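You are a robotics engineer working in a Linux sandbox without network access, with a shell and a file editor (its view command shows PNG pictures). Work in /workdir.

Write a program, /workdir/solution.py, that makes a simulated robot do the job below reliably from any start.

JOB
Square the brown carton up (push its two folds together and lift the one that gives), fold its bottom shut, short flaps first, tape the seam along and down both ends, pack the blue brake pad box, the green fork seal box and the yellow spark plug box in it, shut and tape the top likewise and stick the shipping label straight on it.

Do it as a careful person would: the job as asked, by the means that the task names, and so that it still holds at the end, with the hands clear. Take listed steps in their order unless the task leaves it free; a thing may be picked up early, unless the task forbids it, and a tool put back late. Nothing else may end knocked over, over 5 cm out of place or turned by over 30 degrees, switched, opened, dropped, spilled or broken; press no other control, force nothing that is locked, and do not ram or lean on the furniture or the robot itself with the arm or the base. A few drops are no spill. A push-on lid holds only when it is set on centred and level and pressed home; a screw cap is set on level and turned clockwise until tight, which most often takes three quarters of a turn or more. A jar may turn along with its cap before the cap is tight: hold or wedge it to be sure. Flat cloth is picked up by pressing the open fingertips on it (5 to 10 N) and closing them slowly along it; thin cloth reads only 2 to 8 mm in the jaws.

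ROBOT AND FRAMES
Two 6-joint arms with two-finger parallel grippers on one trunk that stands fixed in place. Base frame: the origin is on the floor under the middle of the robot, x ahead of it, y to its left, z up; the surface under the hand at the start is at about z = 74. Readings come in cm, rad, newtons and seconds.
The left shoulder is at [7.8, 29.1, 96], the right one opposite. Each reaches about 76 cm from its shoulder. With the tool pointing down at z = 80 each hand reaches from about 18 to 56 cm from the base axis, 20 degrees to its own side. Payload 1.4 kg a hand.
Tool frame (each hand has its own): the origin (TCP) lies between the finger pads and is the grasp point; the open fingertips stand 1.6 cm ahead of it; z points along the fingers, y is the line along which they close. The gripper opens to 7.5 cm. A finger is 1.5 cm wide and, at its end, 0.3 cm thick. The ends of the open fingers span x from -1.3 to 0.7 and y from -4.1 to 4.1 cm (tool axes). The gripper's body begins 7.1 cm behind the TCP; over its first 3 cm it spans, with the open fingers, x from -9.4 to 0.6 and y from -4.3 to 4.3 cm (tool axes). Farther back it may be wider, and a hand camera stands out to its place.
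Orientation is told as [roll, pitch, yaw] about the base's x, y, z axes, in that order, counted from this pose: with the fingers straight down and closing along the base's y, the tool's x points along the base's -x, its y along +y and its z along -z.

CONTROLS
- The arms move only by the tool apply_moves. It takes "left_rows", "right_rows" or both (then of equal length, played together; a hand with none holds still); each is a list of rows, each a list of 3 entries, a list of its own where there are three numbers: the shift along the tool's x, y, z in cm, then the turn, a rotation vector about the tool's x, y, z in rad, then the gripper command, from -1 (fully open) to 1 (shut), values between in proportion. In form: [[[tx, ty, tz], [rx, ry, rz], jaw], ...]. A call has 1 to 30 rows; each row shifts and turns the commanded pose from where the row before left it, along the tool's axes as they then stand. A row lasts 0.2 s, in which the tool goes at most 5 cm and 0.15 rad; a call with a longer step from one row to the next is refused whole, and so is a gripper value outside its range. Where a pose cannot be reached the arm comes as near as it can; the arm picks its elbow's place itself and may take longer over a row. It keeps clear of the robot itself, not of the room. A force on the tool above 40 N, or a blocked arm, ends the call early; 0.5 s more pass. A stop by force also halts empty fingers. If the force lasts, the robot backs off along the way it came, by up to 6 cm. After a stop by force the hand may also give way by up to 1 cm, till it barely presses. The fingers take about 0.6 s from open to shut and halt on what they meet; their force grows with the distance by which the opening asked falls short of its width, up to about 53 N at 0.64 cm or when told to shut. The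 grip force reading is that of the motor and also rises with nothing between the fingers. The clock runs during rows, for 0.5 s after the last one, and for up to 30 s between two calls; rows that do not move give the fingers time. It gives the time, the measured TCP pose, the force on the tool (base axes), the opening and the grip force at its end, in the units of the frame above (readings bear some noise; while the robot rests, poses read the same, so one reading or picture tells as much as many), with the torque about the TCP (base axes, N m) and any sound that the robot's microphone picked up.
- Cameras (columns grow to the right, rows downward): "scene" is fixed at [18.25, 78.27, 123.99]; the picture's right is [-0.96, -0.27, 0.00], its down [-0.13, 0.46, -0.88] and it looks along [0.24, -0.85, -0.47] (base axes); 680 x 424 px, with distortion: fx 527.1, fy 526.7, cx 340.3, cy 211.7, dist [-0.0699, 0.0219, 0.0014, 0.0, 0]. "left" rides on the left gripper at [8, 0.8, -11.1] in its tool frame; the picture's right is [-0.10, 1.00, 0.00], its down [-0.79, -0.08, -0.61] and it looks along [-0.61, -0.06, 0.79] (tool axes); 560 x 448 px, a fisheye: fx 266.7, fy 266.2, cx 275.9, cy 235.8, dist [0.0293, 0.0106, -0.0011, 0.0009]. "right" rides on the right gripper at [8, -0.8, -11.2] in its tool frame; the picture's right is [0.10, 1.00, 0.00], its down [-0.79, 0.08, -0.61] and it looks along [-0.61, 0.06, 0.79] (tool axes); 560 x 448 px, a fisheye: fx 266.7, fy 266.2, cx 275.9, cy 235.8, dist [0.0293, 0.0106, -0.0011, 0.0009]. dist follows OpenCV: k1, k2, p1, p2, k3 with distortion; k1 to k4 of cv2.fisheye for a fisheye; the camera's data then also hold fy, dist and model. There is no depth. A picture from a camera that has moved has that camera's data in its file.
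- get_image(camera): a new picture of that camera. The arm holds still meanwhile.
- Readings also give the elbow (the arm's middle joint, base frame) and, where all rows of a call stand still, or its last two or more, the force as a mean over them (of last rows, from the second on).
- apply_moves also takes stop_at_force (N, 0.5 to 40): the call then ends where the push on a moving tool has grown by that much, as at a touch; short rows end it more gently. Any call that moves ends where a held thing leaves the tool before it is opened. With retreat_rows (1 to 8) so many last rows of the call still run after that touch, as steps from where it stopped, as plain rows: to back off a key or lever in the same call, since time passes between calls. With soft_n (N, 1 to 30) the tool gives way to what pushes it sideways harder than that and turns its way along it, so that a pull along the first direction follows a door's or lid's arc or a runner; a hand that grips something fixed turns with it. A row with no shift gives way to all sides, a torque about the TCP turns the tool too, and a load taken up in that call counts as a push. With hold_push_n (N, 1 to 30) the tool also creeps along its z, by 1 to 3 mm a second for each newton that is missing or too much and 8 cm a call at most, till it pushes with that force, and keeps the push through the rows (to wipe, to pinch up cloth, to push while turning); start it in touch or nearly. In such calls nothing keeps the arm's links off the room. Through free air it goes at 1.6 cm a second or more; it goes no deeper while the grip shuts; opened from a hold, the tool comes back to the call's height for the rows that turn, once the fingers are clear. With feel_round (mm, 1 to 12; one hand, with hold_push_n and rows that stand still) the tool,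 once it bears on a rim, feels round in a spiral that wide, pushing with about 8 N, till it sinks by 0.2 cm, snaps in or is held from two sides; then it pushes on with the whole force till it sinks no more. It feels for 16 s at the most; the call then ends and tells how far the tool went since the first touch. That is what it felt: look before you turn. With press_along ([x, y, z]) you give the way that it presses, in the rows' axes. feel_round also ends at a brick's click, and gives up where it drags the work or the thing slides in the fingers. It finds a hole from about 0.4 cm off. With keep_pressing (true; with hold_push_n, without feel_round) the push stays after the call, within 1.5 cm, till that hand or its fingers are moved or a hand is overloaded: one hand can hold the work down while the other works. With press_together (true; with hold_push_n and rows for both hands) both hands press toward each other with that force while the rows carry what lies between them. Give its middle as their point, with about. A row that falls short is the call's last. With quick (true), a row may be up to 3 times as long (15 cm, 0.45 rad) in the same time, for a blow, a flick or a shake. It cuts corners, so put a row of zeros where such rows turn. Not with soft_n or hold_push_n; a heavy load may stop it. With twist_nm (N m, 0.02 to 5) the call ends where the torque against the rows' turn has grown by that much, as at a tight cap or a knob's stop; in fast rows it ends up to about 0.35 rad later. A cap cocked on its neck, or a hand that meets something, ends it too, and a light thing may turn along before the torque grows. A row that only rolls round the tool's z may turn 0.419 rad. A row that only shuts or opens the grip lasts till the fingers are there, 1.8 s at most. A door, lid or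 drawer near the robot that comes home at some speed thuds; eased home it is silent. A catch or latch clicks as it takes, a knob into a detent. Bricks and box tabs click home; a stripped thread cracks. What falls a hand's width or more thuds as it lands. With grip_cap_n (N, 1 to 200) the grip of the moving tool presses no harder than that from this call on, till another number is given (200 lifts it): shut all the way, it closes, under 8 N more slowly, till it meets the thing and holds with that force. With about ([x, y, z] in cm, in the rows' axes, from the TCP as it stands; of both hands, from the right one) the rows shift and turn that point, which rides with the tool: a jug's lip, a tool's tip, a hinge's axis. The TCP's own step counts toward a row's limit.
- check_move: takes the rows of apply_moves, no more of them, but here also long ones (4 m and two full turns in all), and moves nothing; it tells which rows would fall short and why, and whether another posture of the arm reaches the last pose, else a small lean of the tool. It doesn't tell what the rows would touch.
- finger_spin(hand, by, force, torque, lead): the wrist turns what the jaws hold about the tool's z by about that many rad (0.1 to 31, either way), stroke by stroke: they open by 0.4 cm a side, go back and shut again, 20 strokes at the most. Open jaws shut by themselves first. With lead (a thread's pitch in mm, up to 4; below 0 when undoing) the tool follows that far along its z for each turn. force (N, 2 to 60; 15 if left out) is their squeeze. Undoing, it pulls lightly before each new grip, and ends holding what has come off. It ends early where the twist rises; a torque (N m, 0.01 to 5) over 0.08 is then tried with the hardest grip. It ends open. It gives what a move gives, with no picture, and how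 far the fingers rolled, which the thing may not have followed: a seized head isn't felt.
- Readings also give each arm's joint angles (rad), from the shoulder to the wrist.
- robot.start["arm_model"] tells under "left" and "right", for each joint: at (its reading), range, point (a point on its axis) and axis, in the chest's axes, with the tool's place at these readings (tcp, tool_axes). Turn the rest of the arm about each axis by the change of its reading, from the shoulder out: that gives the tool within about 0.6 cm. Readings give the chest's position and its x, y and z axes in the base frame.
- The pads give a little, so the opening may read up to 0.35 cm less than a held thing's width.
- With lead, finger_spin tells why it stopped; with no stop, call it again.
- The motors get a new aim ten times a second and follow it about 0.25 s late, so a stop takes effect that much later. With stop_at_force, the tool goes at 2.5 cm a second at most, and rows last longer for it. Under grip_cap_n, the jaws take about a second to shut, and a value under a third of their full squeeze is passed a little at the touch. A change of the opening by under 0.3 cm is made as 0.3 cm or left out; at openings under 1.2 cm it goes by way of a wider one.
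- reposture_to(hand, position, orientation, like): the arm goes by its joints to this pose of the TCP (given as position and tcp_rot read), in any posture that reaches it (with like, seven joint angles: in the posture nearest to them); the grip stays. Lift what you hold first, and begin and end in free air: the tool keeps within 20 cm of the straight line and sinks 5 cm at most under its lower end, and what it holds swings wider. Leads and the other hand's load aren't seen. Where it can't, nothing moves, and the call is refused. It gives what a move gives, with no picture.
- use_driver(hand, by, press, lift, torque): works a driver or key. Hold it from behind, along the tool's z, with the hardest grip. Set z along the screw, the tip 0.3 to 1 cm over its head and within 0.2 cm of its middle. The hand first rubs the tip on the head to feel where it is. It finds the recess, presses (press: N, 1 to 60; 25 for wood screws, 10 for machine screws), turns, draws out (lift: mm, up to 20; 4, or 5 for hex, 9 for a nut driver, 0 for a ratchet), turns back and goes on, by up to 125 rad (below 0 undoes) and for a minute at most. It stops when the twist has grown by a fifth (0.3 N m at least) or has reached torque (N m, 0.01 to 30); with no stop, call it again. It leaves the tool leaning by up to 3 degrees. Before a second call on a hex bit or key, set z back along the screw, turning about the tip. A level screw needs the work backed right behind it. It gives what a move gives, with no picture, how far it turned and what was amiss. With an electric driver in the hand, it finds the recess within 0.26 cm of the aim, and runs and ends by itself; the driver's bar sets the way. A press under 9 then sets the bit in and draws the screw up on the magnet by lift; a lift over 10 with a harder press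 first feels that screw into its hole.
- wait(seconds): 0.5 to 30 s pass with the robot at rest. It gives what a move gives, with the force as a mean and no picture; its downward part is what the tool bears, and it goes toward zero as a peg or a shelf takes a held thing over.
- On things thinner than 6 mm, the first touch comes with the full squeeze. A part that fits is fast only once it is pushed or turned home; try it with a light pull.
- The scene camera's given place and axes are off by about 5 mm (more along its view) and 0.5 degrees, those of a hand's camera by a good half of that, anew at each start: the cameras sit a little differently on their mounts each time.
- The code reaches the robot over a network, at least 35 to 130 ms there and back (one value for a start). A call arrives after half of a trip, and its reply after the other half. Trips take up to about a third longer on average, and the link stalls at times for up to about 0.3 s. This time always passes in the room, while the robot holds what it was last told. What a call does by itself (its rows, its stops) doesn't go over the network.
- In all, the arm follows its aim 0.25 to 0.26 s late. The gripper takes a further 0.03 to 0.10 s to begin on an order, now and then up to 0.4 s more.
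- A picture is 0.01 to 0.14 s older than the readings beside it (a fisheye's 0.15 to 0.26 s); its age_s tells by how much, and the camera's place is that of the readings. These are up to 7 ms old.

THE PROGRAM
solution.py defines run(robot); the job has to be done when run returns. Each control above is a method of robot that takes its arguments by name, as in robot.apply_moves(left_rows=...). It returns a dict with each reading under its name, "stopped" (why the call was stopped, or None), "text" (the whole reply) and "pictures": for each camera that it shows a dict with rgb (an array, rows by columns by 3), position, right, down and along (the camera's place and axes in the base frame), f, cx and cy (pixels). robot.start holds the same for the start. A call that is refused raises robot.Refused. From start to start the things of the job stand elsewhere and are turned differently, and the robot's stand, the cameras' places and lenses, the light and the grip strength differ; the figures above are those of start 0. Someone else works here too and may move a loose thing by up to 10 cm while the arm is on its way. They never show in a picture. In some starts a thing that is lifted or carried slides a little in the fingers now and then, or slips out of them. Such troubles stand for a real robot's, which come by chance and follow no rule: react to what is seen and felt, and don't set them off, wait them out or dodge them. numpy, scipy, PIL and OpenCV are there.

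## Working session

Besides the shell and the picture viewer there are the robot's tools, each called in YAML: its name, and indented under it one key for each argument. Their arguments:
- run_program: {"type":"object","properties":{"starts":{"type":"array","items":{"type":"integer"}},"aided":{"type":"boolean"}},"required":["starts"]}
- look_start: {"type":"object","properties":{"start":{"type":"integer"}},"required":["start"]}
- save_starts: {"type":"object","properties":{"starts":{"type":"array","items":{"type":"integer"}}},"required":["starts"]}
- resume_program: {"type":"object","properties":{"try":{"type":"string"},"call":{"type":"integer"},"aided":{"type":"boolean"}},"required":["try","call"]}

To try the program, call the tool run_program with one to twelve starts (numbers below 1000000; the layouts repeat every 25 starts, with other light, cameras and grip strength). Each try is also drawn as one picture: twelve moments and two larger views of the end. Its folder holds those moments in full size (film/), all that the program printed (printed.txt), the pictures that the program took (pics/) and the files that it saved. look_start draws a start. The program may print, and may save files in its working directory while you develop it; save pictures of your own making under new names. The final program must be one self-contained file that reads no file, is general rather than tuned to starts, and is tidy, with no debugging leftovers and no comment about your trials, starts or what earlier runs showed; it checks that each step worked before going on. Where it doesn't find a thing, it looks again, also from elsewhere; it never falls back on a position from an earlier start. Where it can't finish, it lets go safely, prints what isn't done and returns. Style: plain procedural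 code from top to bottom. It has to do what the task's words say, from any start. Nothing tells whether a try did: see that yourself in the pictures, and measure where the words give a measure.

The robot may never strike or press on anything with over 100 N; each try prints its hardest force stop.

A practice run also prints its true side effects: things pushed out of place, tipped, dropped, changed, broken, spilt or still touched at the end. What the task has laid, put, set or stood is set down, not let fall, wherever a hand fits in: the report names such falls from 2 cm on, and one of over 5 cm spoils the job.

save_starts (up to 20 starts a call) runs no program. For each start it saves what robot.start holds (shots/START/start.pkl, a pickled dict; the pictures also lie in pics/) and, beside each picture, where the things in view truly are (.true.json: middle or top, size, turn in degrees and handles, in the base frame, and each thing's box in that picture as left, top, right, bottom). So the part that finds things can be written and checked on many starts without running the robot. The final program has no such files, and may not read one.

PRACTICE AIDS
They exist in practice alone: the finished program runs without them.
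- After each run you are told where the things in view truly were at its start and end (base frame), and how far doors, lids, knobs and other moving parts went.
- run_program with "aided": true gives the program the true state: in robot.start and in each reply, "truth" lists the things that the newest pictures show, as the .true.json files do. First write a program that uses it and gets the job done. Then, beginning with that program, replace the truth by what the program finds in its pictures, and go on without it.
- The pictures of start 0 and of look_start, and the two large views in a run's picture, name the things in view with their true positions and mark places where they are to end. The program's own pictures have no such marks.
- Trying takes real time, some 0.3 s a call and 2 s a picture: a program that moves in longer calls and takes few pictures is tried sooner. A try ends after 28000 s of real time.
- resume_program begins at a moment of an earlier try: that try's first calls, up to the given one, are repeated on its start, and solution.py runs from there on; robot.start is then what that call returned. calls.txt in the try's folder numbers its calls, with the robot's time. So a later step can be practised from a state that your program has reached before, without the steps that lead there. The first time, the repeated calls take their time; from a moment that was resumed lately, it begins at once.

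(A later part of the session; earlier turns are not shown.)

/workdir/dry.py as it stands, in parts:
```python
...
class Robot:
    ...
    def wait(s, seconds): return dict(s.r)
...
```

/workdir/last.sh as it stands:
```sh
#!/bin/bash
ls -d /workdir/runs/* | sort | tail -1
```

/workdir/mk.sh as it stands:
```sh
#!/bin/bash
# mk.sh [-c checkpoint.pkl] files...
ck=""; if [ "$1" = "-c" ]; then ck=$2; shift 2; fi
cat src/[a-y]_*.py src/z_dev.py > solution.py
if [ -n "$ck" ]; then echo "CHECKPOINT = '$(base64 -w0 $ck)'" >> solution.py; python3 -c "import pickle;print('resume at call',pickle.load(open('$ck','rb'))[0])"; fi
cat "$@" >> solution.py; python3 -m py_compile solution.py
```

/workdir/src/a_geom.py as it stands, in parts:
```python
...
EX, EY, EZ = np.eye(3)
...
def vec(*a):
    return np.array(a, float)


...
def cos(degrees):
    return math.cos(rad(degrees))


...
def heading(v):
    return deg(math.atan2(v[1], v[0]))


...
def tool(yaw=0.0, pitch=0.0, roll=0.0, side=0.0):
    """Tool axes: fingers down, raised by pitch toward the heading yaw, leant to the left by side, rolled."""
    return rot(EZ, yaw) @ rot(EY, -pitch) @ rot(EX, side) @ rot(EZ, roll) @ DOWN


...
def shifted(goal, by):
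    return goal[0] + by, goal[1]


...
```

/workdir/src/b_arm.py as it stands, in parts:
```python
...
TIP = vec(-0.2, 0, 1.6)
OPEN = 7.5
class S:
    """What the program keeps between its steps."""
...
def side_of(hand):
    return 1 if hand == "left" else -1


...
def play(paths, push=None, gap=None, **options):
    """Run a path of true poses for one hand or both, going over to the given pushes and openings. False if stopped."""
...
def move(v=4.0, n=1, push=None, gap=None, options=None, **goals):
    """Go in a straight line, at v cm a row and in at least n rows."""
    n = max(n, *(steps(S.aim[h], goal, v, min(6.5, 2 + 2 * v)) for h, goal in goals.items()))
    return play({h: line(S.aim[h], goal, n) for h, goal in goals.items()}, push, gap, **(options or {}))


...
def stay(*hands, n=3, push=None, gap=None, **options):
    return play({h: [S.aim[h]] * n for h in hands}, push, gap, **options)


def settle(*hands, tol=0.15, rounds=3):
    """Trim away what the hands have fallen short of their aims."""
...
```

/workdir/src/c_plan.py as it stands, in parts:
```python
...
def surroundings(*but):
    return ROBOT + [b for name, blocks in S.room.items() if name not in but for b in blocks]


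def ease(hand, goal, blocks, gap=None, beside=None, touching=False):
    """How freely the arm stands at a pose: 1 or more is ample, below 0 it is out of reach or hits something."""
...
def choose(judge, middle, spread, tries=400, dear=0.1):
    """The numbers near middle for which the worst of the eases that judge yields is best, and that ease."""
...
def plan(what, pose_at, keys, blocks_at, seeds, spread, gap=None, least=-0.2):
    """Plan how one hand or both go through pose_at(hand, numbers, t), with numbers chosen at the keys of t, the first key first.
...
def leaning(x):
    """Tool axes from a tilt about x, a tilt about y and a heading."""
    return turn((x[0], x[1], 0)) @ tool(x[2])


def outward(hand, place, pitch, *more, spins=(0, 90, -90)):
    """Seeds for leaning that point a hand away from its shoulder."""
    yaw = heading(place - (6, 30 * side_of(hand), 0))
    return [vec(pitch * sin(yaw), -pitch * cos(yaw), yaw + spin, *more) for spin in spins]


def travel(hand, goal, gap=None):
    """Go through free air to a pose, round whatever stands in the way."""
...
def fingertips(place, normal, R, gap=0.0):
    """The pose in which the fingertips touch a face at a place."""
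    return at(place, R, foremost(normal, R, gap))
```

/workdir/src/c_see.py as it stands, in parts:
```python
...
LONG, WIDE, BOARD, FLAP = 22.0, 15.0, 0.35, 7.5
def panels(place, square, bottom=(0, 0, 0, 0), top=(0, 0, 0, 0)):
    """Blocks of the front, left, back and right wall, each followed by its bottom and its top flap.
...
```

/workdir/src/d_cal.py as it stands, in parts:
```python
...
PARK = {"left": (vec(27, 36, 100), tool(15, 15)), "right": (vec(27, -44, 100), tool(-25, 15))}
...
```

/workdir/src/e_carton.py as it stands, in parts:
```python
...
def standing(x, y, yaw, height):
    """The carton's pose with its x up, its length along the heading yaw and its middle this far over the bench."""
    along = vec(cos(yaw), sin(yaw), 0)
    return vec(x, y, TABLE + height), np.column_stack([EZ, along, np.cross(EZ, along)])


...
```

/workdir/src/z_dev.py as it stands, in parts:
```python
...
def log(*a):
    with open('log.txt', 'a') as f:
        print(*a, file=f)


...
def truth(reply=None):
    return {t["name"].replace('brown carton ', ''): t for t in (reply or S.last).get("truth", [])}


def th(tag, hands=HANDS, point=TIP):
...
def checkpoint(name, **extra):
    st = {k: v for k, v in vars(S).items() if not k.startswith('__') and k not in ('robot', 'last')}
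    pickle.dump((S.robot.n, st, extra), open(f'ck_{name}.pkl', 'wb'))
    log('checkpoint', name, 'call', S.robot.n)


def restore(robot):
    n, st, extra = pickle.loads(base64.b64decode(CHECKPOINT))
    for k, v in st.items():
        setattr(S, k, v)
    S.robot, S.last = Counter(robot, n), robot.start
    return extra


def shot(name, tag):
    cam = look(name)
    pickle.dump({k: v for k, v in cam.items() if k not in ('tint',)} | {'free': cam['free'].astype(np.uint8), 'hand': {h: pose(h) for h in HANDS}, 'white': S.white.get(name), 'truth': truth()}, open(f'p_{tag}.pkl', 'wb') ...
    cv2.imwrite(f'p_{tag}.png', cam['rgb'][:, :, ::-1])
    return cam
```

View /workdir/runs/042_start1/film.png

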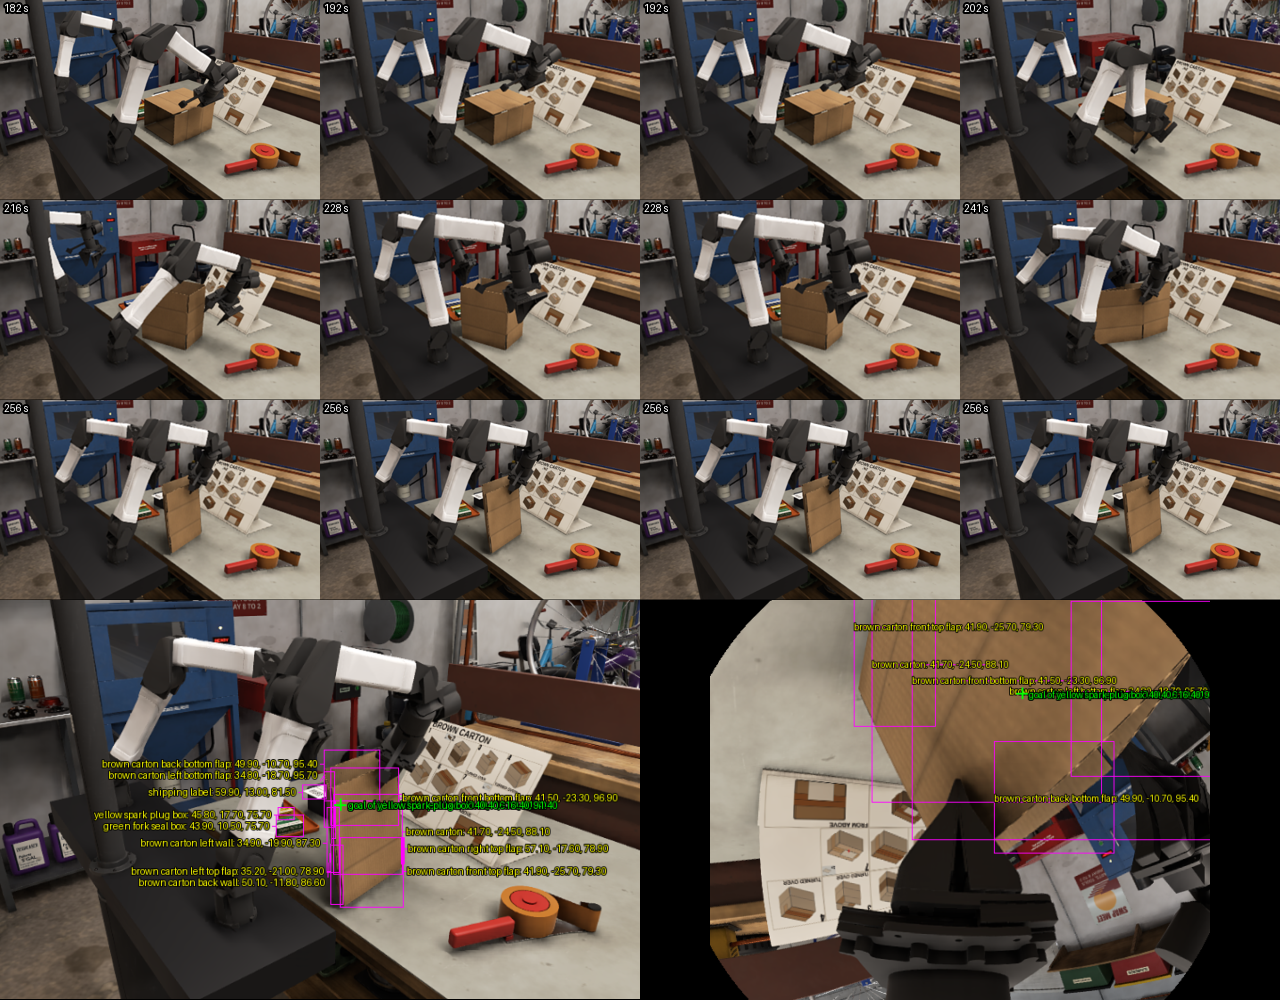

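```bash
cd /workdir && cat > dev/e14.py <<'EOF'

def pinch(hand, place, shape, flap):
    """Take an upright flap by its upper edge, near the hand's own end."""
    blocks = panels(place, *shape)
    c, A, _ = blocks[3 * flap + 2]
    along = A[:, 1] * np.sign(A[:, 1] @ (c - vec(6, 30 * side_of(hand), 0)) if abs(A[1, 1]) < 0.5 else -side_of(hand) * A[1, 1])
    def pose_at(x, up=0.0):
        R = tool(heading(along) + 180 * x[2], x[0])
        return c + EZ * (FLAP / 2 - 1.5 + up) + along * x[1], R
    rest = surroundings("carton") + [b for i, b in enumerate(blocks) if i != 3 * flap + 2]
    def judge(x):
        yield (9.5 - abs(x[1])) / 2
        yield (-x[1] - 2) / 2
        for up in (0, 4):
            yield ease(hand, pose_at((x[0], x[1], 0), up), rest, 3.0, touching=True)
    x, e = choose(judge, (30, -6), (25, 3))
    log('pinch', hand, x, e)
    x = (*x, 0)
    travel(hand, pose_at(x, 4), 3.0)
    settle(hand)
    move(v=1, **{hand: pose_at(x)})
    settle(hand)
    stay(hand, n=6, gap={hand: 0}, grip_cap_n=25); th('pinch')
    return pose_at(x, 4)


def fold_one(hand, place, shape, flap, held, limit, seconds, force):
    square, lower, upper = shape
    toward = np.sign((panels(place, *shape)[3 * held][0] - place[0]) @ panels(place, *shape)[3 * flap][1][:, 1])

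    def blocks(angle):
        return panels(place, square + (90 - square) * min(1, angle / 40), lower, [angle if k == flap else a for k, a in enumerate(upper)])

    def face(angle, aside=0.0):
        c, A, _ = blocks(max(angle, 0))[3 * flap + 2]
        return c + A @ vec(5.8 - FLAP / 2, aside, -BOARD / 2 + min(angle, 0) / 10), -A[:, 2]

    def pose_at(hand, x, angle):
        return fingertips(*face(angle, np.interp(angle, (35, 90), (4.0 * toward, np.clip(x[3], -4.5, 4.5)))), leaning(x))

    fixed = surroundings("carton")
    route = plan("fold the flap", pose_at, (limit, 0.7 * limit, 0.35 * limit, -18), lambda a: fixed + blocks(max(a, 0)),
                 {hand: outward(hand, place[0], 25, 0)}, (20, 20, 35, 2), 0)
    travel(hand, route(hand, -18), 0)
    S.push[hand] = (np.zeros(3), TIP)
    settle(hand); th('ready')
    stops = np.linspace(-18, limit, 7)
    for a, b in zip(stops, stops[1:]):
        play({hand: [route(hand, t) for t in np.linspace(a, b, 7)[1:]]}, {hand: -force * min(1, b / 50) * face(b)[1]}); th('a%d' % b)
    S.last = S.robot.wait(seconds=seconds); th('held')
    play({hand: [route(hand, t) for t in np.linspace(limit, limit - 80, 16)[1:]]}, {hand: np.zeros(3)}); th('free')


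def run(robot):
    restore(robot)
    pl = standing(41.6, -16.7, 112.7, 12.6); shape = (97, (0,) * 4, (0,) * 4)
    S.room['carton'] = panels(pl, *shape)
    out = pinch('left', pl, shape, 2)
    fold_one('right', pl, shape, 3, 2, 135, 8, 3.0)
    shape = (90, (0,) * 4, (0, 0, 0, 90)); S.room['carton'] = panels(pl, *shape)
    travel('right', PARK['right'], OPEN)
    stay('left', gap=dict(left=3)); move(left=out)
    travel('left', PARK['left'], OPEN); th('end')
    checkpoint('short1')
    shot('scene', 'a')
EOF
./mk.sh -c ck_stand_1.pkl dev/e14.py && time python3 dry.py 1; grep -v '^[a-z0-9]* *#' /tmp/dry/log.txt | cut -c1-250
```

```text
resume at call 105
1 dry ok 15 calls 40 s
pinch left [30.91 -6.01] 1.0
plan fold the flap 1.0 -18:[[13, -6, 103, 5]] 47:[[15, -3, 111, 5]] 94:[[23, -16, 110, 4]] 135:[[22, -16, 108, 4]]
checkpoint short1 call 121
real	0m1.960s
user	0m2.042s
sys	0m0.077s
```

resume_program:
  try: "041_start1"
  call: 105
  aided: true

```text
start 1: the program ran to its end; ended at 280 s after 22 calls; force stops 0; side effects: none; picture: runs/043_start1/film.png
truly, at the start (base frame, cm): brown carton middle [48.0, -12.0, 74.2], turned -90.0 degrees; blue brake pad box middle [46.6, 25.2, 75.8], turned -9.0 degrees; brown carton inside top [43.5, -12.0, 81.8], turned -90.0 degrees; green fork seal box middle [43.9, 10.5, 75.7], turned -10.0 degrees; yellow spark plug box middle [45.8, 17.7, 75.7], turned -8.0 degrees; shipping label middle [59.9, 13.0, 81.5], turned -90.0 degrees; brown carton left bottom flap middle [39.5, -8.5, 74.8], turned to 0.0 degrees (shut 90.0, open 0.0); brown carton front bottom flap middle [39.1, -12.0, 74.2], turned to 0.0 degrees (shut 90.0, open 0.0); brown carton left wall middle [48.0, -8.5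, 74.8], turned to 2.0 degrees (shut 90.0, open 0.0); brown carton back bottom flap middle [39.1, -27.0, 75.1], turned to 0.0 degrees (shut 90.0, open 0.0); brown carton right bottom flap middle [39.5, -30.5, 74.4], turned to -0.0 degrees (shut 90.0, open 0.0); brown carton back wall middle [48.0, -27.0, 75.1], turned to 178.0 degrees (shut 90.0, open 0.0); brown carton left top flap middle [56.5, -8.5, 74.8], turned to 0.0 degrees (shut 90.0, open 0.0); brown carton front top flap middle [56.9, -12.0, 74.2], turned to 0.0 degrees (shut 90.0, open 0.0); brown carton right wall middle [48.0, -30.5, 74.4], turned to 2.0 degrees (shut 90.0, open 0.0); brown carton back top flap middle [56.9, -27.0, 75.1], turned to 0.0 degrees (shut 90.0, open 0.0)
truly, at the end (base frame, cm): brown carton middle [34.7, -17.5, 86.6], turned -65.0 degrees; blue brake pad box middle [46.6, 25.2, 75.8], turned -9.0 degrees; green fork seal box middle [43.9, 10.5, 75.7], turned -10.0 degrees; yellow spark plug box middle [45.8, 17.7, 75.7], turned -8.0 degrees; shipping label middle [59.9, 13.0, 81.5], turned -90.0 degrees; brown carton front bottom flap middle [34.7, -17.5, 95.5], turned to -0.8 degrees (shut 90.0, open 0.0); brown carton right bottom flap middle [45.4, -22.6, 94.8], turned to 25.0 degrees (shut 90.0, open 0.0); brown carton right wall middle [46.2, -24.0, 86.6], turned to 93.5 degrees (shut 90.0, open 0.0); brown carton right top flap middle [46.2, -24.0, 78.2], turned to -0.0 degrees (shut 90.0, open 0.0); brown carton front top flap middle [34.8, -17.4, 77.8], turned to 0.6 degrees (shut 90.0, open 0.0); orange spares tray middle [45.4, 17.8, 74.7], turned -99.0 degrees; red tape gun middle [53.4, -53.3, 76.9], turned -21.0 degrees; brown carton back bottom flap middle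 [48.3, -10.2, 95.5], turned to 0.0 degrees (shut 90.0, open 0.0); brown carton left bottom flap middle [36.8, -3.7, 95.1], turned to 0.0 degrees (shut 90.0, open 0.0); brown carton back wall middle [48.3, -10.2, 86.6], turned to 86.5 degrees (shut 90.0, open 0.0); brown carton left wall middle [36.8, -3.7, 86.6], turned to 93.5 degrees (shut 90.0, open 0.0)
truly, parts that move: brown carton left bottom flap turns from 90 (shut) to 0 (open) degrees: 0 at the start, 0 to 0 on the way, 0 at the end; brown carton front bottom flap turns from 90 (shut) to 0 (open) degrees: 0 at the start, -2.6 to 1.3 on the way, -0.8 at the end; brown carton left wall turns from 90 (shut) to 0 (open) degrees: 2 at the start, 2 to 96.3 on the way, 93.5 at the end; brown carton back bottom flap turns from 90 (shut) to 0 (open) degrees: 0 at the start, 0 to 0 on the way, 0 at the end; brown carton right bottom flap turns from 90 (shut) to 0 (open) degrees: -0 at the start, -0 to 46 on the way, 25 at the end; brown carton back wall turns from 90 (shut) to 0 (open) degrees: 178 at the start, 83.7 to 178 on the way, 86.5 at the end; brown carton left top flap turns from 90 (shut) to 0 (open) degrees: 0 at the start, 0 to 1.3 on the way, 1.3 at the end; brown carton front top flap turns from 90 (shut) to 0 (open) degrees: 0 at the start, -2.3 to 1 on the way, 0.6 at the end
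```

```bash
cd /workdir && cat runs/043*/log.txt | cut -c1-260
```

```text
pinch left [30.91 -6.01] 1.0
pinch  #111 [34.4, -18.3, 86.6] -67.0 90 ft=1 lt=1 lw=83 L[ 32.4 -14.2  96.5] e[ 0.1 -0.1  0.1] F[-4  5  0] g0.3 R[ 27.7 -43.6  98.8] e[0.1 0.6 0.3] F[-2  0 -1] g7.5
plan fold the flap 1.0 -18:[[13, -6, 103, 5]] 47:[[15, -3, 111, 5]] 94:[[23, -16, 110, 4]] 135:[[22, -16, 108, 4]]
ready  #114 [34.5, -18.3, 86.7] -67.0 90 ft=1 lt=1 lw=83 L[ 32.4 -14.2  96.5] e[ 0.2 -0.1  0.1] F[-3  3  1] g0.3 R[ 42.8 -30.6  97. ] e[0.  0.1 0.1] F[3 0 1] g0.0
a7     #115 [34.5, -18.2, 86.6] -67.0 90 rb=8 ft=1 lt=1 lw=84 L[ 32.4 -14.2  96.5] e[ 0.1 -0.   0.1] F[-3  4 -1] g0.3 R[ 42.4 -28.3  96.9] e[0.3 0.1 0. ] F[ 4 -2  1] g0.0
a33    #116 [34.5, -18.2, 86.6] -67.0 90 rb=22 lt=1 lw=87 L[ 32.4 -14.2  96.5] e[ 0.1 -0.   0.1] F[-2  4  0] g0.3 R[ 41.8 -26.3  96.5] e[0.4 0.1 0.4] F[ 4 -3  4] g0.0
a58    #117 [34.6, -18.0, 86.6] -66.0 90 fb=-1 rb=32 bt=1 lt=1 lw=96 L[ 32.4 -14.   96.5] e[0.1 0.1 0.1] F[-3  5  0] g0.3 R[ 44.5 -23.9  94.7] e[ 0.4 -0.5  0.3] F[ 2 -5  4] g0.0
a84    #118 [35.0, -17.4, 86.6] -65.0 90 fb=-2 rb=38 bt=2 ft=-2 lt=1 lw=96 L[ 32.5 -13.6  96.5] e[0.2 0.5 0.1] F[-3  4  2] g0.3 R[ 48.1 -21.5  93.2] e[ 1.3 -1.6  0.9] F[ 1 -6  6] g0.0
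a109   #119 [35.1, -17.3, 86.6] -64.0 90 fb=-2 rb=42 bt=3 ft=-2 lt=1 lw=96 L[ 32.6 -13.5  96.5] e[0.3 0.7 0.1] F[-2  5  1] g0.3 R[ 49.5 -20.8  92.5] e[ 2.1 -1.2  2.7] F[-1 -5 11] g0.0
a135   #120 [35.2, -17.2, 86.6] -64.0 90 fb=-3 rb=45 bt=4 ft=-2 lt=1 lw=96 L[ 32.6 -13.5  96.5] e[0.3 0.7 0.1] F[-3  4  1] g0.3 R[ 50.8 -21.1  91.3] e[ 3.  -0.3  3.7] F[-1 -1 12] g0.0
held   #121 [35.2, -17.2, 86.7] -64.0 90 fb=-2 rb=46 bt=4 ft=-2 lt=1 lw=96 L[ 32.6 -13.5  96.5] e[0.3 0.7 0.1] F[-3  5  0] g0.3 R[ 51.  -21.2  91.2] e[ 3.2 -0.3  3.6] F[ 0 -2 11] g0.0
free   #122 [34.7, -17.4, 86.6] -65.0 90 fb=-1 rb=29 bt=1 lt=1 lw=96 L[ 32.4 -13.5  96.5] e[0.1 0.6 0.1] F[-2  2 -1] g0.3 R[ 44.3 -23.7  94.7] e[0.6 0.  0.1] F[ 1 -1 -1] g0.0
end    #126 [34.7, -17.5, 86.6] -65.0 90 fb=-1 rb=25 lw=94 L[27.7 36.3 98.5] e[0.1 0.2 0. ] F[2 1 2] g7.5 R[ 27.4 -43.7  98.8] e[-0.2  0.6  0.3] F[3 0 0] g7.5
checkpoint short1 call 126
```

View /workdir/runs/043_start1/film.png

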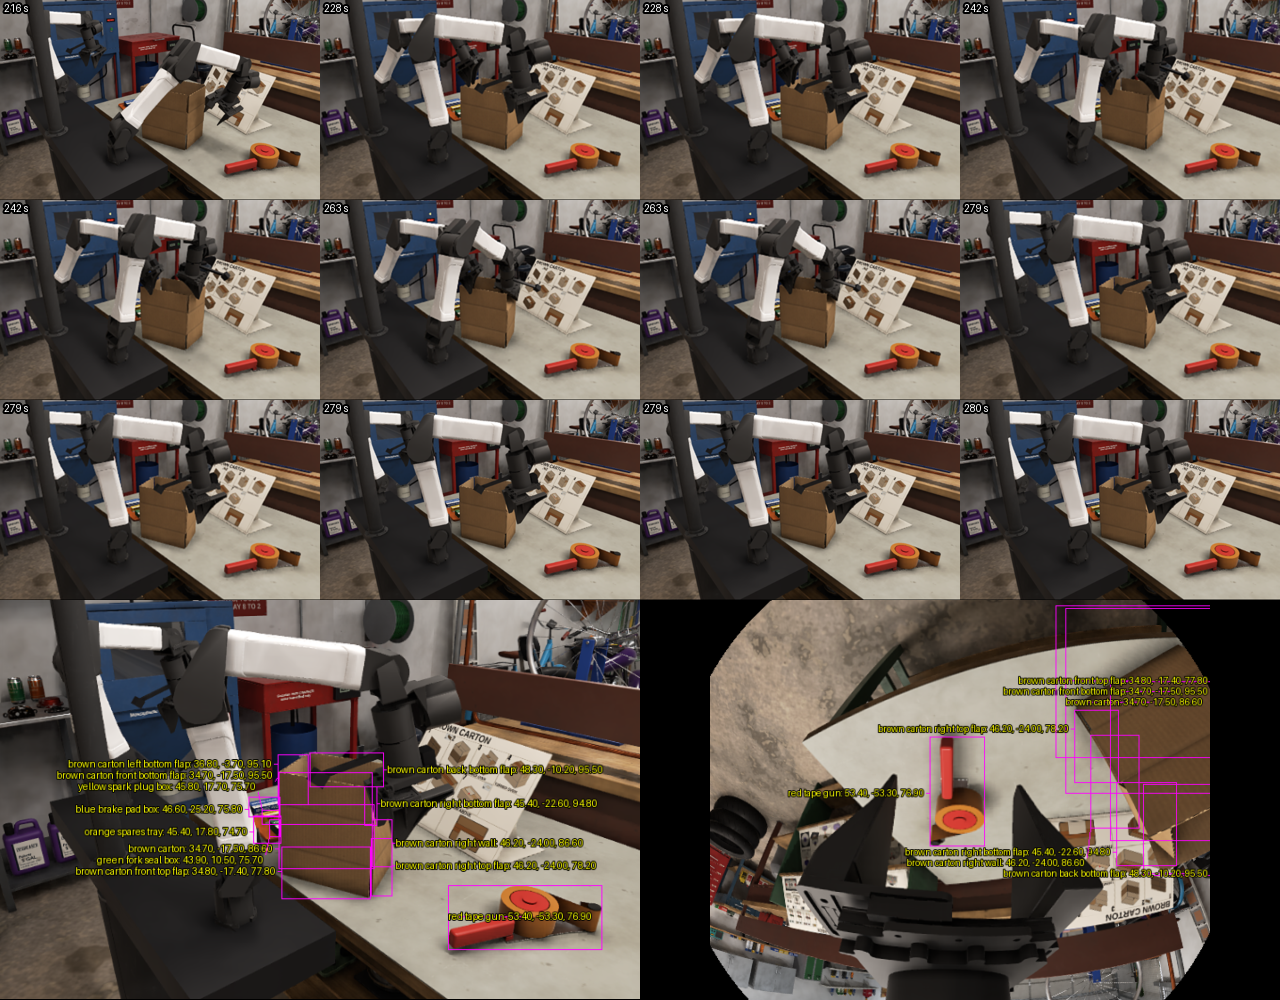

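```bash
cd /workdir && python3 - <<'EOF'
s=open('dev/e14.py').read()
s=s.replace('''    def blocks(angle):
        return panels(place, square + (90 - square) * min(1, angle / 40), lower, [angle if k == flap else a for k, a in enumerate(upper)])
''','''    def blocks(angle):
        now = square + (88 - square) * min(1, angle / 30)
        return panels(shifted(place, (held - 1) * WIDE / 2 * (cos(now) - cos(square)) * place[1][:, 1]), now, lower, [angle if k == flap else a for k, a in enumerate(upper)])
''')
s=s.replace("np.interp(angle, (35, 90), (4.0 * toward, np.clip(x[3], -4.5, 4.5)))","np.interp(angle, (70, 110), (4.5 * toward, np.clip(x[3], -2, 2)))")
s=s.replace("5.8 - FLAP / 2","np.interp(angle, (30, 70, 120), (6.0, 6.5, 5.5)) - FLAP / 2")
s=s.replace("(limit, 0.7 * limit, 0.35 * limit, -18)","(limit, 105, 70, 35, -18)")
s=s.replace("3.0)\n    shape = (90","3.0)\n    shape = (90")
open('dev/e14.py','w').write(s)
EOF
./mk.sh -c ck_stand_1.pkl dev/e14.py && time python3 dry.py 1; grep -v '^[a-z0-9]* *#' /tmp/dry/log.txt | cut -c1-250
```

```text
resume at call 105
1 dry ok 15 calls 34 s
pinch left [30.91 -6.01] 1.0
plan fold the flap 0.92 -18:[[23, -10, 25, -2]] 35:[[24, -7, 25, -2]] 70:[[24, -7, 25, -2]] 105:[[27, -11, 20, -2]] 135:[[26, -10, 18, -2]]
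checkpoint short1 call 121
real	0m3.351s
user	0m3.496s
sys	0m0.036s
```

resume_program:
  try: "041_start1"
  call: 105
  aided: true

```text
start 1: the program ran to its end; ended at 275 s after 22 calls; force stops 0; side effects: none; picture: runs/044_start1/film.png
truly, at the start (base frame, cm): brown carton middle [48.0, -12.0, 74.2], turned -90.0 degrees; blue brake pad box middle [46.6, 25.2, 75.8], turned -9.0 degrees; brown carton inside top [43.5, -12.0, 81.8], turned -90.0 degrees; green fork seal box middle [43.9, 10.5, 75.7], turned -10.0 degrees; yellow spark plug box middle [45.8, 17.7, 75.7], turned -8.0 degrees; shipping label middle [59.9, 13.0, 81.5], turned -90.0 degrees; brown carton left bottom flap middle [39.5, -8.5, 74.8], turned to 0.0 degrees (shut 90.0, open 0.0); brown carton front bottom flap middle [39.1, -12.0, 74.2], turned to 0.0 degrees (shut 90.0, open 0.0); brown carton left wall middle [48.0, -8.5, 74.8], turned to 2.0 degrees (shut 90.0, open 0.0); brown carton back bottom flap middle [39.1, -27.0, 75.1], turned to 0.0 degrees (shut 90.0, open 0.0); brown carton right bottom flap middle [39.5, -30.5, 74.4], turned to -0.0 degrees (shut 90.0, open 0.0); brown carton back wall middle [48.0, -27.0, 75.1], turned to 178.0 degrees (shut 90.0, open 0.0); brown carton left top flap middle [56.5, -8.5, 74.8], turned to 0.0 degrees (shut 90.0, open 0.0); brown carton front top flap middle [56.9, -12.0, 74.2], turned to 0.0 degrees (shut 90.0, open 0.0); brown carton right wall middle [48.0, -30.5, 74.4], turned to 2.0 degrees (shut 90.0, open 0.0); brown carton back top flap middle [56.9, -27.0, 75.1], turned to 0.0 degrees (shut 90.0, open 0.0)
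truly, at the end (base frame, cm): brown carton middle [34.9, -18.0, 86.6], turned -66.0 degrees; blue brake pad box middle [46.6, 25.2, 75.8], turned -9.0 degrees; green fork seal box middle [43.9, 10.5, 75.7], turned -10.0 degrees; yellow spark plug box middle [45.8, 17.7, 75.7], turned -8.0 degrees; shipping label middle [59.9, 13.0, 81.5], turned -90.0 degrees; brown carton front bottom flap middle [34.9, -18.1, 95.5], turned to -0.8 degrees (shut 90.0, open 0.0); brown carton right bottom flap middle [45.2, -22.0, 92.3], turned to 75.1 degrees (shut 90.0, open 0.0); brown carton right wall middle [46.6, -25.4, 86.6], turned to 87.7 degrees (shut 90.0, open 0.0); brown carton right top flap middle [46.6, -25.4, 78.2], turned to -0.0 degrees (shut 90.0, open 0.0); brown carton front top flap middle [34.9, -18.0, 77.8], turned to -0.4 degrees (shut 90.0, open 0.0); orange spares tray middle [45.4, 17.8, 74.7], turned -99.0 degrees; brown carton back bottom flap middle [49.3, -12.3, 95.5], turned to -1.5 degrees (shut 90.0, open 0.0); red tape gun middle [53.4, -53.3, 76.9], turned -21.0 degrees; brown carton left bottom flap middle [37.6, -5.0, 95.1], turned to 0.0 degrees (shut 90.0, open 0.0); brown carton back wall middle [49.2, -12.4, 86.6], turned to 92.3 degrees (shut 90.0, open 0.0); brown carton left wall middle [37.6, -5.0, 86.6], turned to 87.7 degrees (shut 90.0, open 0.0)
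truly, parts that move: brown carton left bottom flap turns from 90 (shut) to 0 (open) degrees: 0 at the start, 0 to 0 on the way, 0 at the end; brown carton front bottom flap turns from 90 (shut) to 0 (open) degrees: 0 at the start, -1.2 to 1.3 on the way, -0.8 at the end; brown carton left wall turns from 90 (shut) to 0 (open) degrees: 2 at the start, 2 to 87.7 on the way, 87.7 at the end; brown carton back bottom flap turns from 90 (shut) to 0 (open) degrees: 0 at the start, -1.6 to 0 on the way, -1.5 at the end; brown carton right bottom flap turns from 90 (shut) to 0 (open) degrees: -0 at the start, -0 to 126 on the way, 75.1 at the end; brown carton back wall turns from 90 (shut) to 0 (open) degrees: 178 at the start, 92.3 to 178 on the way, 92.3 at the end; brown carton left top flap turns from 90 (shut) to 0 (open) degrees: 0 at the start, 0 to 1.3 on the way, 1.3 at the end; brown carton front top flap turns from 90 (shut) to 0 (open) degrees: 0 at the start, -1.4 to 1 on the way, -0.4 at the end
```

```bash
cd /workdir && cat $(./last.sh)/log.txt | cut -c1-260
```

```text
pinch left [30.91 -6.01] 1.0
pinch  #111 [34.4, -18.3, 86.7] -67.0 90 ft=1 lt=1 lw=83 L[ 32.4 -14.2  96.5] e[ 0.1 -0.1  0.1] F[-1  1  0] g0.3 R[ 27.7 -43.6  98.8] e[0.1 0.6 0.3] F[-2  0 -2] g7.5
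plan fold the flap 0.92 -18:[[23, -10, 25, -2]] 35:[[24, -7, 25, -2]] 70:[[24, -7, 25, -2]] 105:[[27, -11, 20, -2]] 135:[[26, -10, 18, -2]]
ready  #114 [34.4, -18.3, 86.7] -67.0 90 ft=1 lt=1 lw=83 L[ 32.4 -14.2  96.5] e[ 0.1 -0.1  0.1] F[-1  1  0] g0.3 R[ 41.8 -30.6  97. ] e[-0.1 -0.1 -0.1] F[ 3 -1  0] g0.0
a7     #115 [34.6, -18.2, 86.6] -67.0 90 rb=6 ft=1 lt=1 lw=83 L[ 32.4 -14.2  96.5] e[ 0.1 -0.   0.1] F[-1  2  1] g0.3 R[ 41.5 -27.8  97.1] e[ 0.2  0.  -0.1] F[ 4 -3  2] g0.0
a33    #116 [34.7, -18.1, 86.6] -66.0 90 rb=26 lt=1 lw=84 L[ 32.5 -14.1  96.5] e[0.2 0.  0.1] F[-3  3  0] g0.3 R[ 41.1 -25.7  96.6] e[ 0.4 -0.7  0. ] F[ 5 -5  4] g0.0
a58    #117 [34.7, -18.1, 86.6] -66.0 90 bb=-2 rb=56 lt=1 lw=86 L[ 32.5 -14.1  96.5] e[0.2 0.1 0.1] F[-1  2  0] g0.3 R[ 40.2 -23.4  94.7] e[ 0.4 -0.5 -0.2] F[ 4 -4  3] g0.0
a84    #118 [34.8, -18.0, 86.6] -66.0 90 bb=-2 fb=-1 rb=86 ft=-1 lt=1 lw=87 L[ 32.5 -14.1  96.5] e[0.2 0.1 0.1] F[-1  2  0] g0.3 R[ 39.8 -22.   92.2] e[-0.5 -0.6 -0.2] F[ 0 -3  4] g0.0
a109   #119 [34.9, -18.0, 86.6] -66.0 90 bb=-2 fb=-1 rb=108 ft=-1 lt=1 lw=87 L[ 32.6 -14.   96.5] e[0.3 0.1 0.1] F[0 1 0] g0.3 R[ 40.6 -21.4  89.7] e[-1.4 -0.  -0.2] F[-4 -1  4] g0.0
a135   #120 [35.1, -17.9, 86.6] -66.0 90 bb=-2 fb=-1 rb=124 bt=1 ft=-1 lt=1 lw=87 L[ 32.7 -14.   96.5] e[0.4 0.1 0.1] F[0 1 1] g0.3 R[ 42.3 -22.   88.2] e[-0.1  0.7  0.5] F[-3  2  3] g0.0
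held   #121 [35.1, -18.0, 86.6] -66.0 90 bb=-2 fb=-1 rb=126 bt=1 ft=-1 lt=1 lw=87 L[ 32.7 -14.1  96.5] e[0.4 0.1 0.1] F[0 1 0] g0.3 R[ 42.3 -22.1  88. ] e[-0.   0.6  0.3] F[-3  2  4] g0.0
free   #122 [35.0, -18.0, 86.6] -66.0 90 bb=-2 fb=-1 rb=75 bt=1 lt=1 lw=88 L[ 32.7 -14.1  96.5] e[0.4 0.1 0.1] F[-1  1  1] g0.3 R[ 40.  -22.8  95.3] e[0.1 0.3 0.1] F[-3  1 -2] g0.0
end    #126 [34.9, -18.0, 86.6] -66.0 90 bb=-2 fb=-1 rb=75 lw=88 L[27.6 36.4 98.6] e[0.1 0.2 0.1] F[2 0 1] g7.5 R[ 27.3 -43.8  98.8] e[-0.3  0.5  0.3] F[ 1 -2  2] g7.5
checkpoint short1 call 126
```

```bash
cd /workdir && python3 - <<'EOF'
s=open('dev/e14.py').read()
a=s.index("    stops = np.linspace(-18, limit, 7)")
b=s.index("def run(robot)")
s=s[:a]+'''    def go(a, b, f):
        n = int(abs(b - a) / 4.5) + 2
        play({hand: [route(hand, t) for t in np.linspace(a, b, n)[1:]]}, {hand: -f * face(b)[1]}); th('a%d' % b, [hand])
    def hold(s):
        S.last = S.robot.wait(seconds=s); th('held%d' % s, [hand])
    go(-18, 30, 2); go(30, 135, 3); go(135, 50, 0); hold(5)
    go(50, 135, 3); go(135, 50, 0)
    go(50, 135, 3); hold(8); go(135, 50, 0)
    go(50, 135, 3); hold(30); go(135, 50, 0); hold(30)
    go(50, 150, 4); hold(8); go(150, 50, 0)
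    go(50, limit, 5); hold(8); go(limit, 50, 0); hold(30)


'''+s[b:]
s=s.replace("(limit, 105, 70, 35, -18)","(limit, 135, 105, 70, 35, -18)").replace("3, 2, 135, 8","3, 2, 165, 8")
s=s.replace("(20, 20, 35, 2), 0)","(20, 20, 35, 2), 0, -0.6)")
open('dev/e15.py','w').write(s)
EOF
./mk.sh -c ck_stand_1.pkl dev/e15.py && time python3 dry.py 1; grep -v '^[a-z0-9]* *#' /tmp/dry/log.txt | cut -c1-250
```

```text
resume at call 105
1 dry ok 21 calls 86 s
pinch left [30.91 -6.01] 1.0
plan fold the flap 0.63 -18:[[16, -6, 101, 3]] 35:[[16, -4, 102, 3]] 70:[[25, 6, 88, 3]] 105:[[22, 0, 111, 3]] 135:[[14, -5, 112, 3]] 165:[[6, -9, 113, 3]]
checkpoint short1 call 133
real	0m6.260s
user	0m6.398s
sys	0m0.056s
```

resume_program:
  try: "041_start1"
  call: 105
  aided: true

```text
start 1: the program ran to its end; ended at 446 s after 34 calls; force stops 0; side effects: none; picture: runs/045_start1/film.png
truly, at the start (base frame, cm): brown carton middle [48.0, -12.0, 74.2], turned -90.0 degrees; blue brake pad box middle [46.6, 25.2, 75.8], turned -9.0 degrees; brown carton inside top [43.5, -12.0, 81.8], turned -90.0 degrees; green fork seal box middle [43.9, 10.5, 75.7], turned -10.0 degrees; yellow spark plug box middle [45.8, 17.7, 75.7], turned -8.0 degrees; shipping label middle [59.9, 13.0, 81.5], turned -90.0 degrees; brown carton left bottom flap middle [39.5, -8.5, 74.8], turned to 0.0 degrees (shut 90.0, open 0.0); brown carton front bottom flap middle [39.1, -12.0, 74.2], turned to 0.0 degrees (shut 90.0, open 0.0); brown carton left wall middle [48.0, -8.5, 74.8], turned to 2.0 degrees (shut 90.0, open 0.0); brown carton back bottom flap middle [39.1, -27.0, 75.1], turned to 0.0 degrees (shut 90.0, open 0.0); brown carton right bottom flap middle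 [39.5, -30.5, 74.4], turned to -0.0 degrees (shut 90.0, open 0.0); brown carton back wall middle [48.0, -27.0, 75.1], turned to 178.0 degrees (shut 90.0, open 0.0); brown carton left top flap middle [56.5, -8.5, 74.8], turned to 0.0 degrees (shut 90.0, open 0.0); brown carton front top flap middle [56.9, -12.0, 74.2], turned to 0.0 degrees (shut 90.0, open 0.0); brown carton right wall middle [48.0, -30.5, 74.4], turned to 2.0 degrees (shut 90.0, open 0.0); brown carton back top flap middle [56.9, -27.0, 75.1], turned to 0.0 degrees (shut 90.0, open 0.0)
truly, at the end (base frame, cm): brown carton middle [35.1, -19.1, 86.6], turned -67.0 degrees; blue brake pad box middle [46.6, 25.2, 75.8], turned -9.0 degrees; green fork seal box middle [43.9, 10.5, 75.7], turned -10.0 degrees; yellow spark plug box middle [45.8, 17.7, 75.7], turned -8.0 degrees; shipping label middle [59.9, 13.0, 81.5], turned -90.0 degrees; brown carton front bottom flap middle [35.1, -19.2, 95.5], turned to -0.3 degrees (shut 90.0, open 0.0); brown carton right bottom flap middle [45.4, -23.3, 92.4], turned to 73.4 degrees (shut 90.0, open 0.0); brown carton right wall middle [46.7, -26.7, 86.6], turned to 87.3 degrees (shut 90.0, open 0.0); brown carton front top flap middle [34.7, -19.3, 77.8], turned to -6.8 degrees (shut 90.0, open 0.0); brown carton right top flap middle [46.7, -26.7, 78.1], turned to 0.5 degrees (shut 90.0, open 0.0); brown carton back bottom flap middle [49.5, -13.7, 95.5], turned to -0.1 degrees (shut 90.0, open 0.0); orange spares tray middle [45.4, 17.8, 74.7], turned -99.0 degrees; red tape gun middle [53.4, -53.3, 76.9], turned -21.0 degrees; brown carton left bottom flap middle [37.9, -6.2, 95.1], turned to 0.0 degrees (shut 90.0, open 0.0); brown carton back wall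 middle [49.5, -13.7, 86.6], turned to 92.7 degrees (shut 90.0, open 0.0); brown carton left wall middle [37.9, -6.1, 86.6], turned to 87.3 degrees (shut 90.0, open 0.0)
truly, parts that move: brown carton left bottom flap turns from 90 (shut) to 0 (open) degrees: 0 at the start, 0 to 0 on the way, 0 at the end; brown carton front bottom flap turns from 90 (shut) to 0 (open) degrees: 0 at the start, -1.8 to 1.3 on the way, -0.3 at the end; brown carton left wall turns from 90 (shut) to 0 (open) degrees: 2 at the start, 2 to 91.5 on the way, 87.3 at the end; brown carton back bottom flap turns from 90 (shut) to 0 (open) degrees: 0 at the start, -0.1 to 0 on the way, -0.1 at the end; brown carton right bottom flap turns from 90 (shut) to 0 (open) degrees: -0 at the start, -0 to 125.5 on the way, 73.4 at the end; brown carton back wall turns from 90 (shut) to 0 (open) degrees: 178 at the start, 88.5 to 178 on the way, 92.7 at the end; brown carton left top flap turns from 90 (shut) to 0 (open) degrees: 0 at the start, 0 to 1.3 on the way, 1.1 at the end; brown carton front top flap turns from 90 (shut) to 0 (open) degrees: 0 at the start, -20.8 to 1.4 on the way, -6.8 at the end
```

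```bash
cd /workdir && cat $(./last.sh)/log.txt | cut -c1-200
```

```text
pinch left [30.91 -6.01] 1.0
pinch  #111 [34.4, -18.3, 86.7] -67.0 90 ft=1 lt=1 lw=83 L[ 32.4 -14.2  96.5] e[ 0.1 -0.1  0.1] F[-1  1  0] g0.3 R[ 27.7 -43.6  98.8] e[0.1 0.6 0.3] F[-2  0 -2] g7.5
plan fold the flap 0.63 -18:[[16, -6, 101, 3]] 35:[[16, -4, 102, 3]] 70:[[25, 6, 88, 3]] 105:[[22, 0, 111, 3]] 135:[[14, -5, 112, 3]] 165:[[6, -9, 113, 3]]
ready  #114 [34.4, -18.3, 86.7] -67.0 90 ft=1 lt=1 lw=83 L[ 32.4 -14.2  96.5] e[ 0.1 -0.1  0.1] F[-1  1  0] g0.3 R[ 42.3 -30.8  97.1] e[ 0.   0.1 -0. ] F[4 0 1] g0.0
a30    #115 [34.5, -18.2, 86.6] -67.0 90 rb=25 lt=1 lw=92 R[ 40.9 -25.8  96.7] e[0.4 0.1 0.3] F[ 4 -3  3] g0.0
a135   #116 [35.0, -17.6, 86.6] -65.0 90 fb=-1 rb=126 bt=1 ft=-1 lt=1 lw=87 R[ 45.5 -19.9  88.1] e[0.1 0.8 0.4] F[3 3 4] g0.0
a50    #117 [34.6, -17.8, 86.6] -67.0 90 rb=66 lt=1 lw=90 R[ 39.6 -23.6  95.4] e[-0.1  0.6  0.2] F[4 0 2] g0.0
held5  #118 [34.6, -17.8, 86.6] -67.0 90 rb=66 lt=1 lw=90 R[ 39.6 -23.7  95.3] e[-0.   0.5  0.1] F[3 0 2] g0.0
a135   #119 [35.6, -17.5, 86.6] -65.0 90 fb=-2 rb=123 bt=2 ft=-1 lt=1 lw=87 R[ 43.8 -20.3  88.2] e[-1.6  0.4  0.5] F[0 2 5] g0.0
a50    #120 [35.0, -17.9, 86.6] -66.0 90 rb=69 bt=1 ft=1 lt=1 lw=88 R[ 39.6 -23.5  95.3] e[-0.   0.7  0.1] F[3 0 0] g0.0
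a135   #121 [36.0, -17.6, 86.6] -65.0 90 fb=-2 rb=124 bt=1 lt=1 lw=87 R[ 45.  -20.2  88.2] e[-0.4  0.5  0.5] F[2 2 4] g0.0
held8  #122 [36.0, -17.6, 86.6] -65.0 90 fb=-2 rb=124 bt=1 lt=1 lw=87 R[ 45.  -20.3  88.2] e[-0.4  0.4  0.5] F[1 2 3] g0.0
a50    #123 [35.3, -18.0, 86.6] -66.0 90 rb=74 bt=1 ft=1 lt=1 lw=88 R[ 39.7 -23.5  95.3] e[0.  0.7 0.1] F[3 1 1] g0.0
a135   #124 [36.2, -17.6, 86.6] -65.0 90 rb=88 bt=4 ft=-8 lt=1 lw=87 R[ 42.5 -21.   91.5] e[-2.9 -0.3  3.8] F[-7  3 21] g0.0
held30 #125 [36.5, -17.7, 86.6] -64.0 90 rb=86 bt=5 ft=-10 lt=1 lw=87 R[ 43.1 -21.1  91.5] e[-2.3 -0.4  3.8] F[-6  3 20] g0.0
a50    #126 [35.5, -18.4, 86.6] -66.0 89 rb=74 bt=1 ft=1 lt=1 lw=88 R[ 39.7 -23.5  95.3] e[0.  0.7 0.1] F[3 0 1] g0.0
held30 #127 [35.5, -18.4, 86.6] -66.0 89 rb=74 bt=1 ft=1 lt=1 lw=88 R[ 39.7 -23.7  95.3] e[0.1 0.5 0.1] F[2 1 0] g0.0
a150   #128 [37.2, -18.0, 86.8] -64.0 89 fb=-1 rb=88 bt=4 ft=-14 lt=1 lw=87 R[ 43.9 -22.2  91.5] e[-1.9 -0.5  4.7] F[-9  7 27] g0.0
held8  #129 [37.4, -18.0, 86.8] -63.0 89 fb=-1 rb=88 bt=5 ft=-16 lt=1 lw=87 R[ 44.2 -22.3  91.5] e[-1.6 -0.5  4.8] F[-8  8 25] g0.0
a50    #130 [35.8, -18.7, 86.7] -66.0 88 fb=1 rb=74 bt=1 ft=-2 lt=1 lw=88 R[ 39.9 -23.5  95.2] e[0.3 0.7 0. ] F[3 0 1] g0.0
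   !! 131  the right forearm leant on something, up to 9 N
a165   #131 [37.8, -18.1, 86.6] -63.0 89 fb=-1 rb=87 bt=4 ft=-20 lt=1 lw=87 R[ 44.1 -22.4  90.8] e[-2.2  0.5  4.8] F[-10   9  32] g0.0
held8  #132 [37.8, -18.2, 86.6] -63.0 88 fb=-1 rb=86 bt=4 ft=-21 lt=1 lw=88 R[ 44.2 -22.4  90.8] e[-2.1  0.5  4.8] F[-9  8 32] g0.0
   !! 133  the right forearm leant on something, up to 5 N
a50    #133 [36.1, -18.9, 86.6] -66.0 88 fb=1 rb=74 ft=-8 lt=1 lw=88 R[ 39.9 -23.6  95.3] e[0.3 0.7 0.1] F[3 1 1] g0.0
held30 #134 [35.9, -18.8, 86.6] -66.0 88 fb=1 rb=74 ft=-8 lt=1 lw=88 R[ 39.8 -23.7  95.3] e[0.2 0.6 0.1] F[3 1 1] g0.0
end    #138 [35.1, -19.1, 86.6] -67.0 90 rb=73 ft=-7 lw=87 L[27.7 36.3 98.6] e[0.1 0.1 0.1] F[2 0 2] g7.2 R[ 27.6 -43.5  98.6] e[0.  0.7 0.1] F[-2  1 -2] g7.5
checkpoint short1 call 138
```

```bash
cd /workdir && cp runs/044_start1/ck_short1.pkl ck_short1.pkl && cat > dev/f.py <<'EOF'

def true_standing(height=12.6):
    """dev: pose and square of the carton standing upside down, from the truth"""
    T = truth()
    c = T['brown carton']; sq = 180 - (T.get('left wall') or T['right wall'])['now']
    pl = standing(0, 0, c['yaw'] + 180, height)
    near = panels(pl, sq)[6][0]
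    pl = standing(c['centre'][0] - 0.2 - near[0], c['centre'][1] - 0.5 - near[1], c['yaw'] + 180, height)
    return pl, sq


def pinch(hand, place, shape, flap):
    """Take an upright flap by its upper edge, near the hand's own end."""
    blocks = panels(place, *shape)
    c, A, _ = blocks[3 * flap + 2]
    along = A[:, 1] * np.sign(A[1, 1] * side_of(hand))
    def pose_at(x, way, up=0.0):
        return c + A[:, 0] * (FLAP / 2 - 1.5 + up) + along * x[1], tool(heading(way * along), x[0])
    rest = surroundings("carton") + [b for i, b in enumerate(blocks) if i != 3 * flap + 2]
    def judge(x, way):
        yield (9.5 - abs(x[1])) / 2
        yield (x[1] - 2) / 2
        for up in (0, 4):
            yield ease(hand, pose_at(x, way, up), rest, 3.0, touching=True)
    (x, e), way = max(((choose(lambda x: judge(x, w), (-30 * w, 6), (25, 3), 200), w) for w in (-1, 1)), key=lambda f: f[0][1])
    log('pinch', hand, x, way, e)
    travel(hand, pose_at(x, way, 4), 3.0)
    settle(hand)
    move(v=1, **{hand: pose_at(x, way)})
    settle(hand)
    stay(hand, n=6, gap={hand: 0}, grip_cap_n=25); th('pinch')
    return pose_at(x, way, 4)


def folding(hand, place, shape, flap, held, limit):
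    square, lower, upper = shape
    toward = np.sign((panels(place, *shape)[3 * held][0] - place[0]) @ panels(place, *shape)[3 * flap][1][:, 1])

    def blocks(angle):
        return panels(place, square, lower, [angle if k == flap else a for k, a in enumerate(upper)])

    def face(angle, aside=0.0):
        c, A, _ = blocks(max(angle, 0))[3 * flap + 2]
        return c + A @ vec(np.interp(angle, (30, 70, 120), (6.0, 6.5, 5.5)) - FLAP / 2, aside, -BOARD / 2 + min(angle, 0) / 10), -A[:, 2]

    def pose_at(hand, x, angle):
        aside = np.clip(x[3], -2, 2) if flap % 2 else np.clip(x[3], -4, 4)
        return fingertips(*face(angle, aside), leaning(x))

    fixed = surroundings("carton")
    return face, plan("fold the flap", pose_at, (limit, 0.8 * limit, 0.55 * limit, 0.25 * limit, -18), lambda a: fixed + blocks(max(a, 0)),
                      {hand: outward(hand, place[0], 25, 0)}, (20, 20, 35, 2), 0)


def folder(hand, face, route):
    def go(a, b, f):
        n = int(abs(b - a) / 4.5) + 2
        play({hand: [route(hand, t) for t in np.linspace(a, b, n)[1:]]}, {hand: -f * face(b)[1]}); th('a%d' % b)
    travel(hand, route(hand, -18), 0)
    S.push[hand] = (np.zeros(3), TIP)
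    settle(hand)
    return go


def hold(s):
    S.last = S.robot.wait(seconds=s); th('held%d' % s)
EOF
cat > dev/e16.py <<'EOF'

def run(robot):
    restore(robot)
    pl = standing(41.85, -15.7, 114, 12.6); shape = (92.3, (0,) * 4, (0, 0, 0, 75))
    S.room['carton'] = panels(pl, *shape)
    out = pinch('right', pl, shape, 2)
    go = folder('left', *folding('left', pl, shape, 1, 2, 128))
    go(-18, 40, 2.5); go(40, 90, 3); go(90, 128, 3); hold(30); go(128, 50, 0)
    shape = (91, (0,) * 4, (0, 75, 0, 75)); S.room['carton'] = panels(pl, *shape)
    travel('left', PARK['left'], OPEN)
    stay('right', gap=dict(right=3)); move(right=out)
    travel('right', PARK['right'], OPEN); th('end')
    checkpoint('short2')
EOF
./mk.sh -c ck_short1.pkl dev/f.py dev/e16.py && time python3 dry.py 1; grep -v '^[a-z0-9]* *#' /tmp/dry/log.txt | cut -c1-250
```

```text
resume at call 126
1 dry ok 12 calls 40 s
pinch right [-29.31   8.15] -1 0.6598726568314073
plan fold the flap 0.73 -18:[[-30, -27, 52, 2]] 32:[[-30, -27, 52, 2]] 70:[[-30, -27, 52, 2]] 102:[[-30, -27, 53, 2]] 128:[[-26, -20, 9, 2]]
checkpoint short2 call 139
real	0m2.283s
user	0m2.398s
sys	0m0.044s
```

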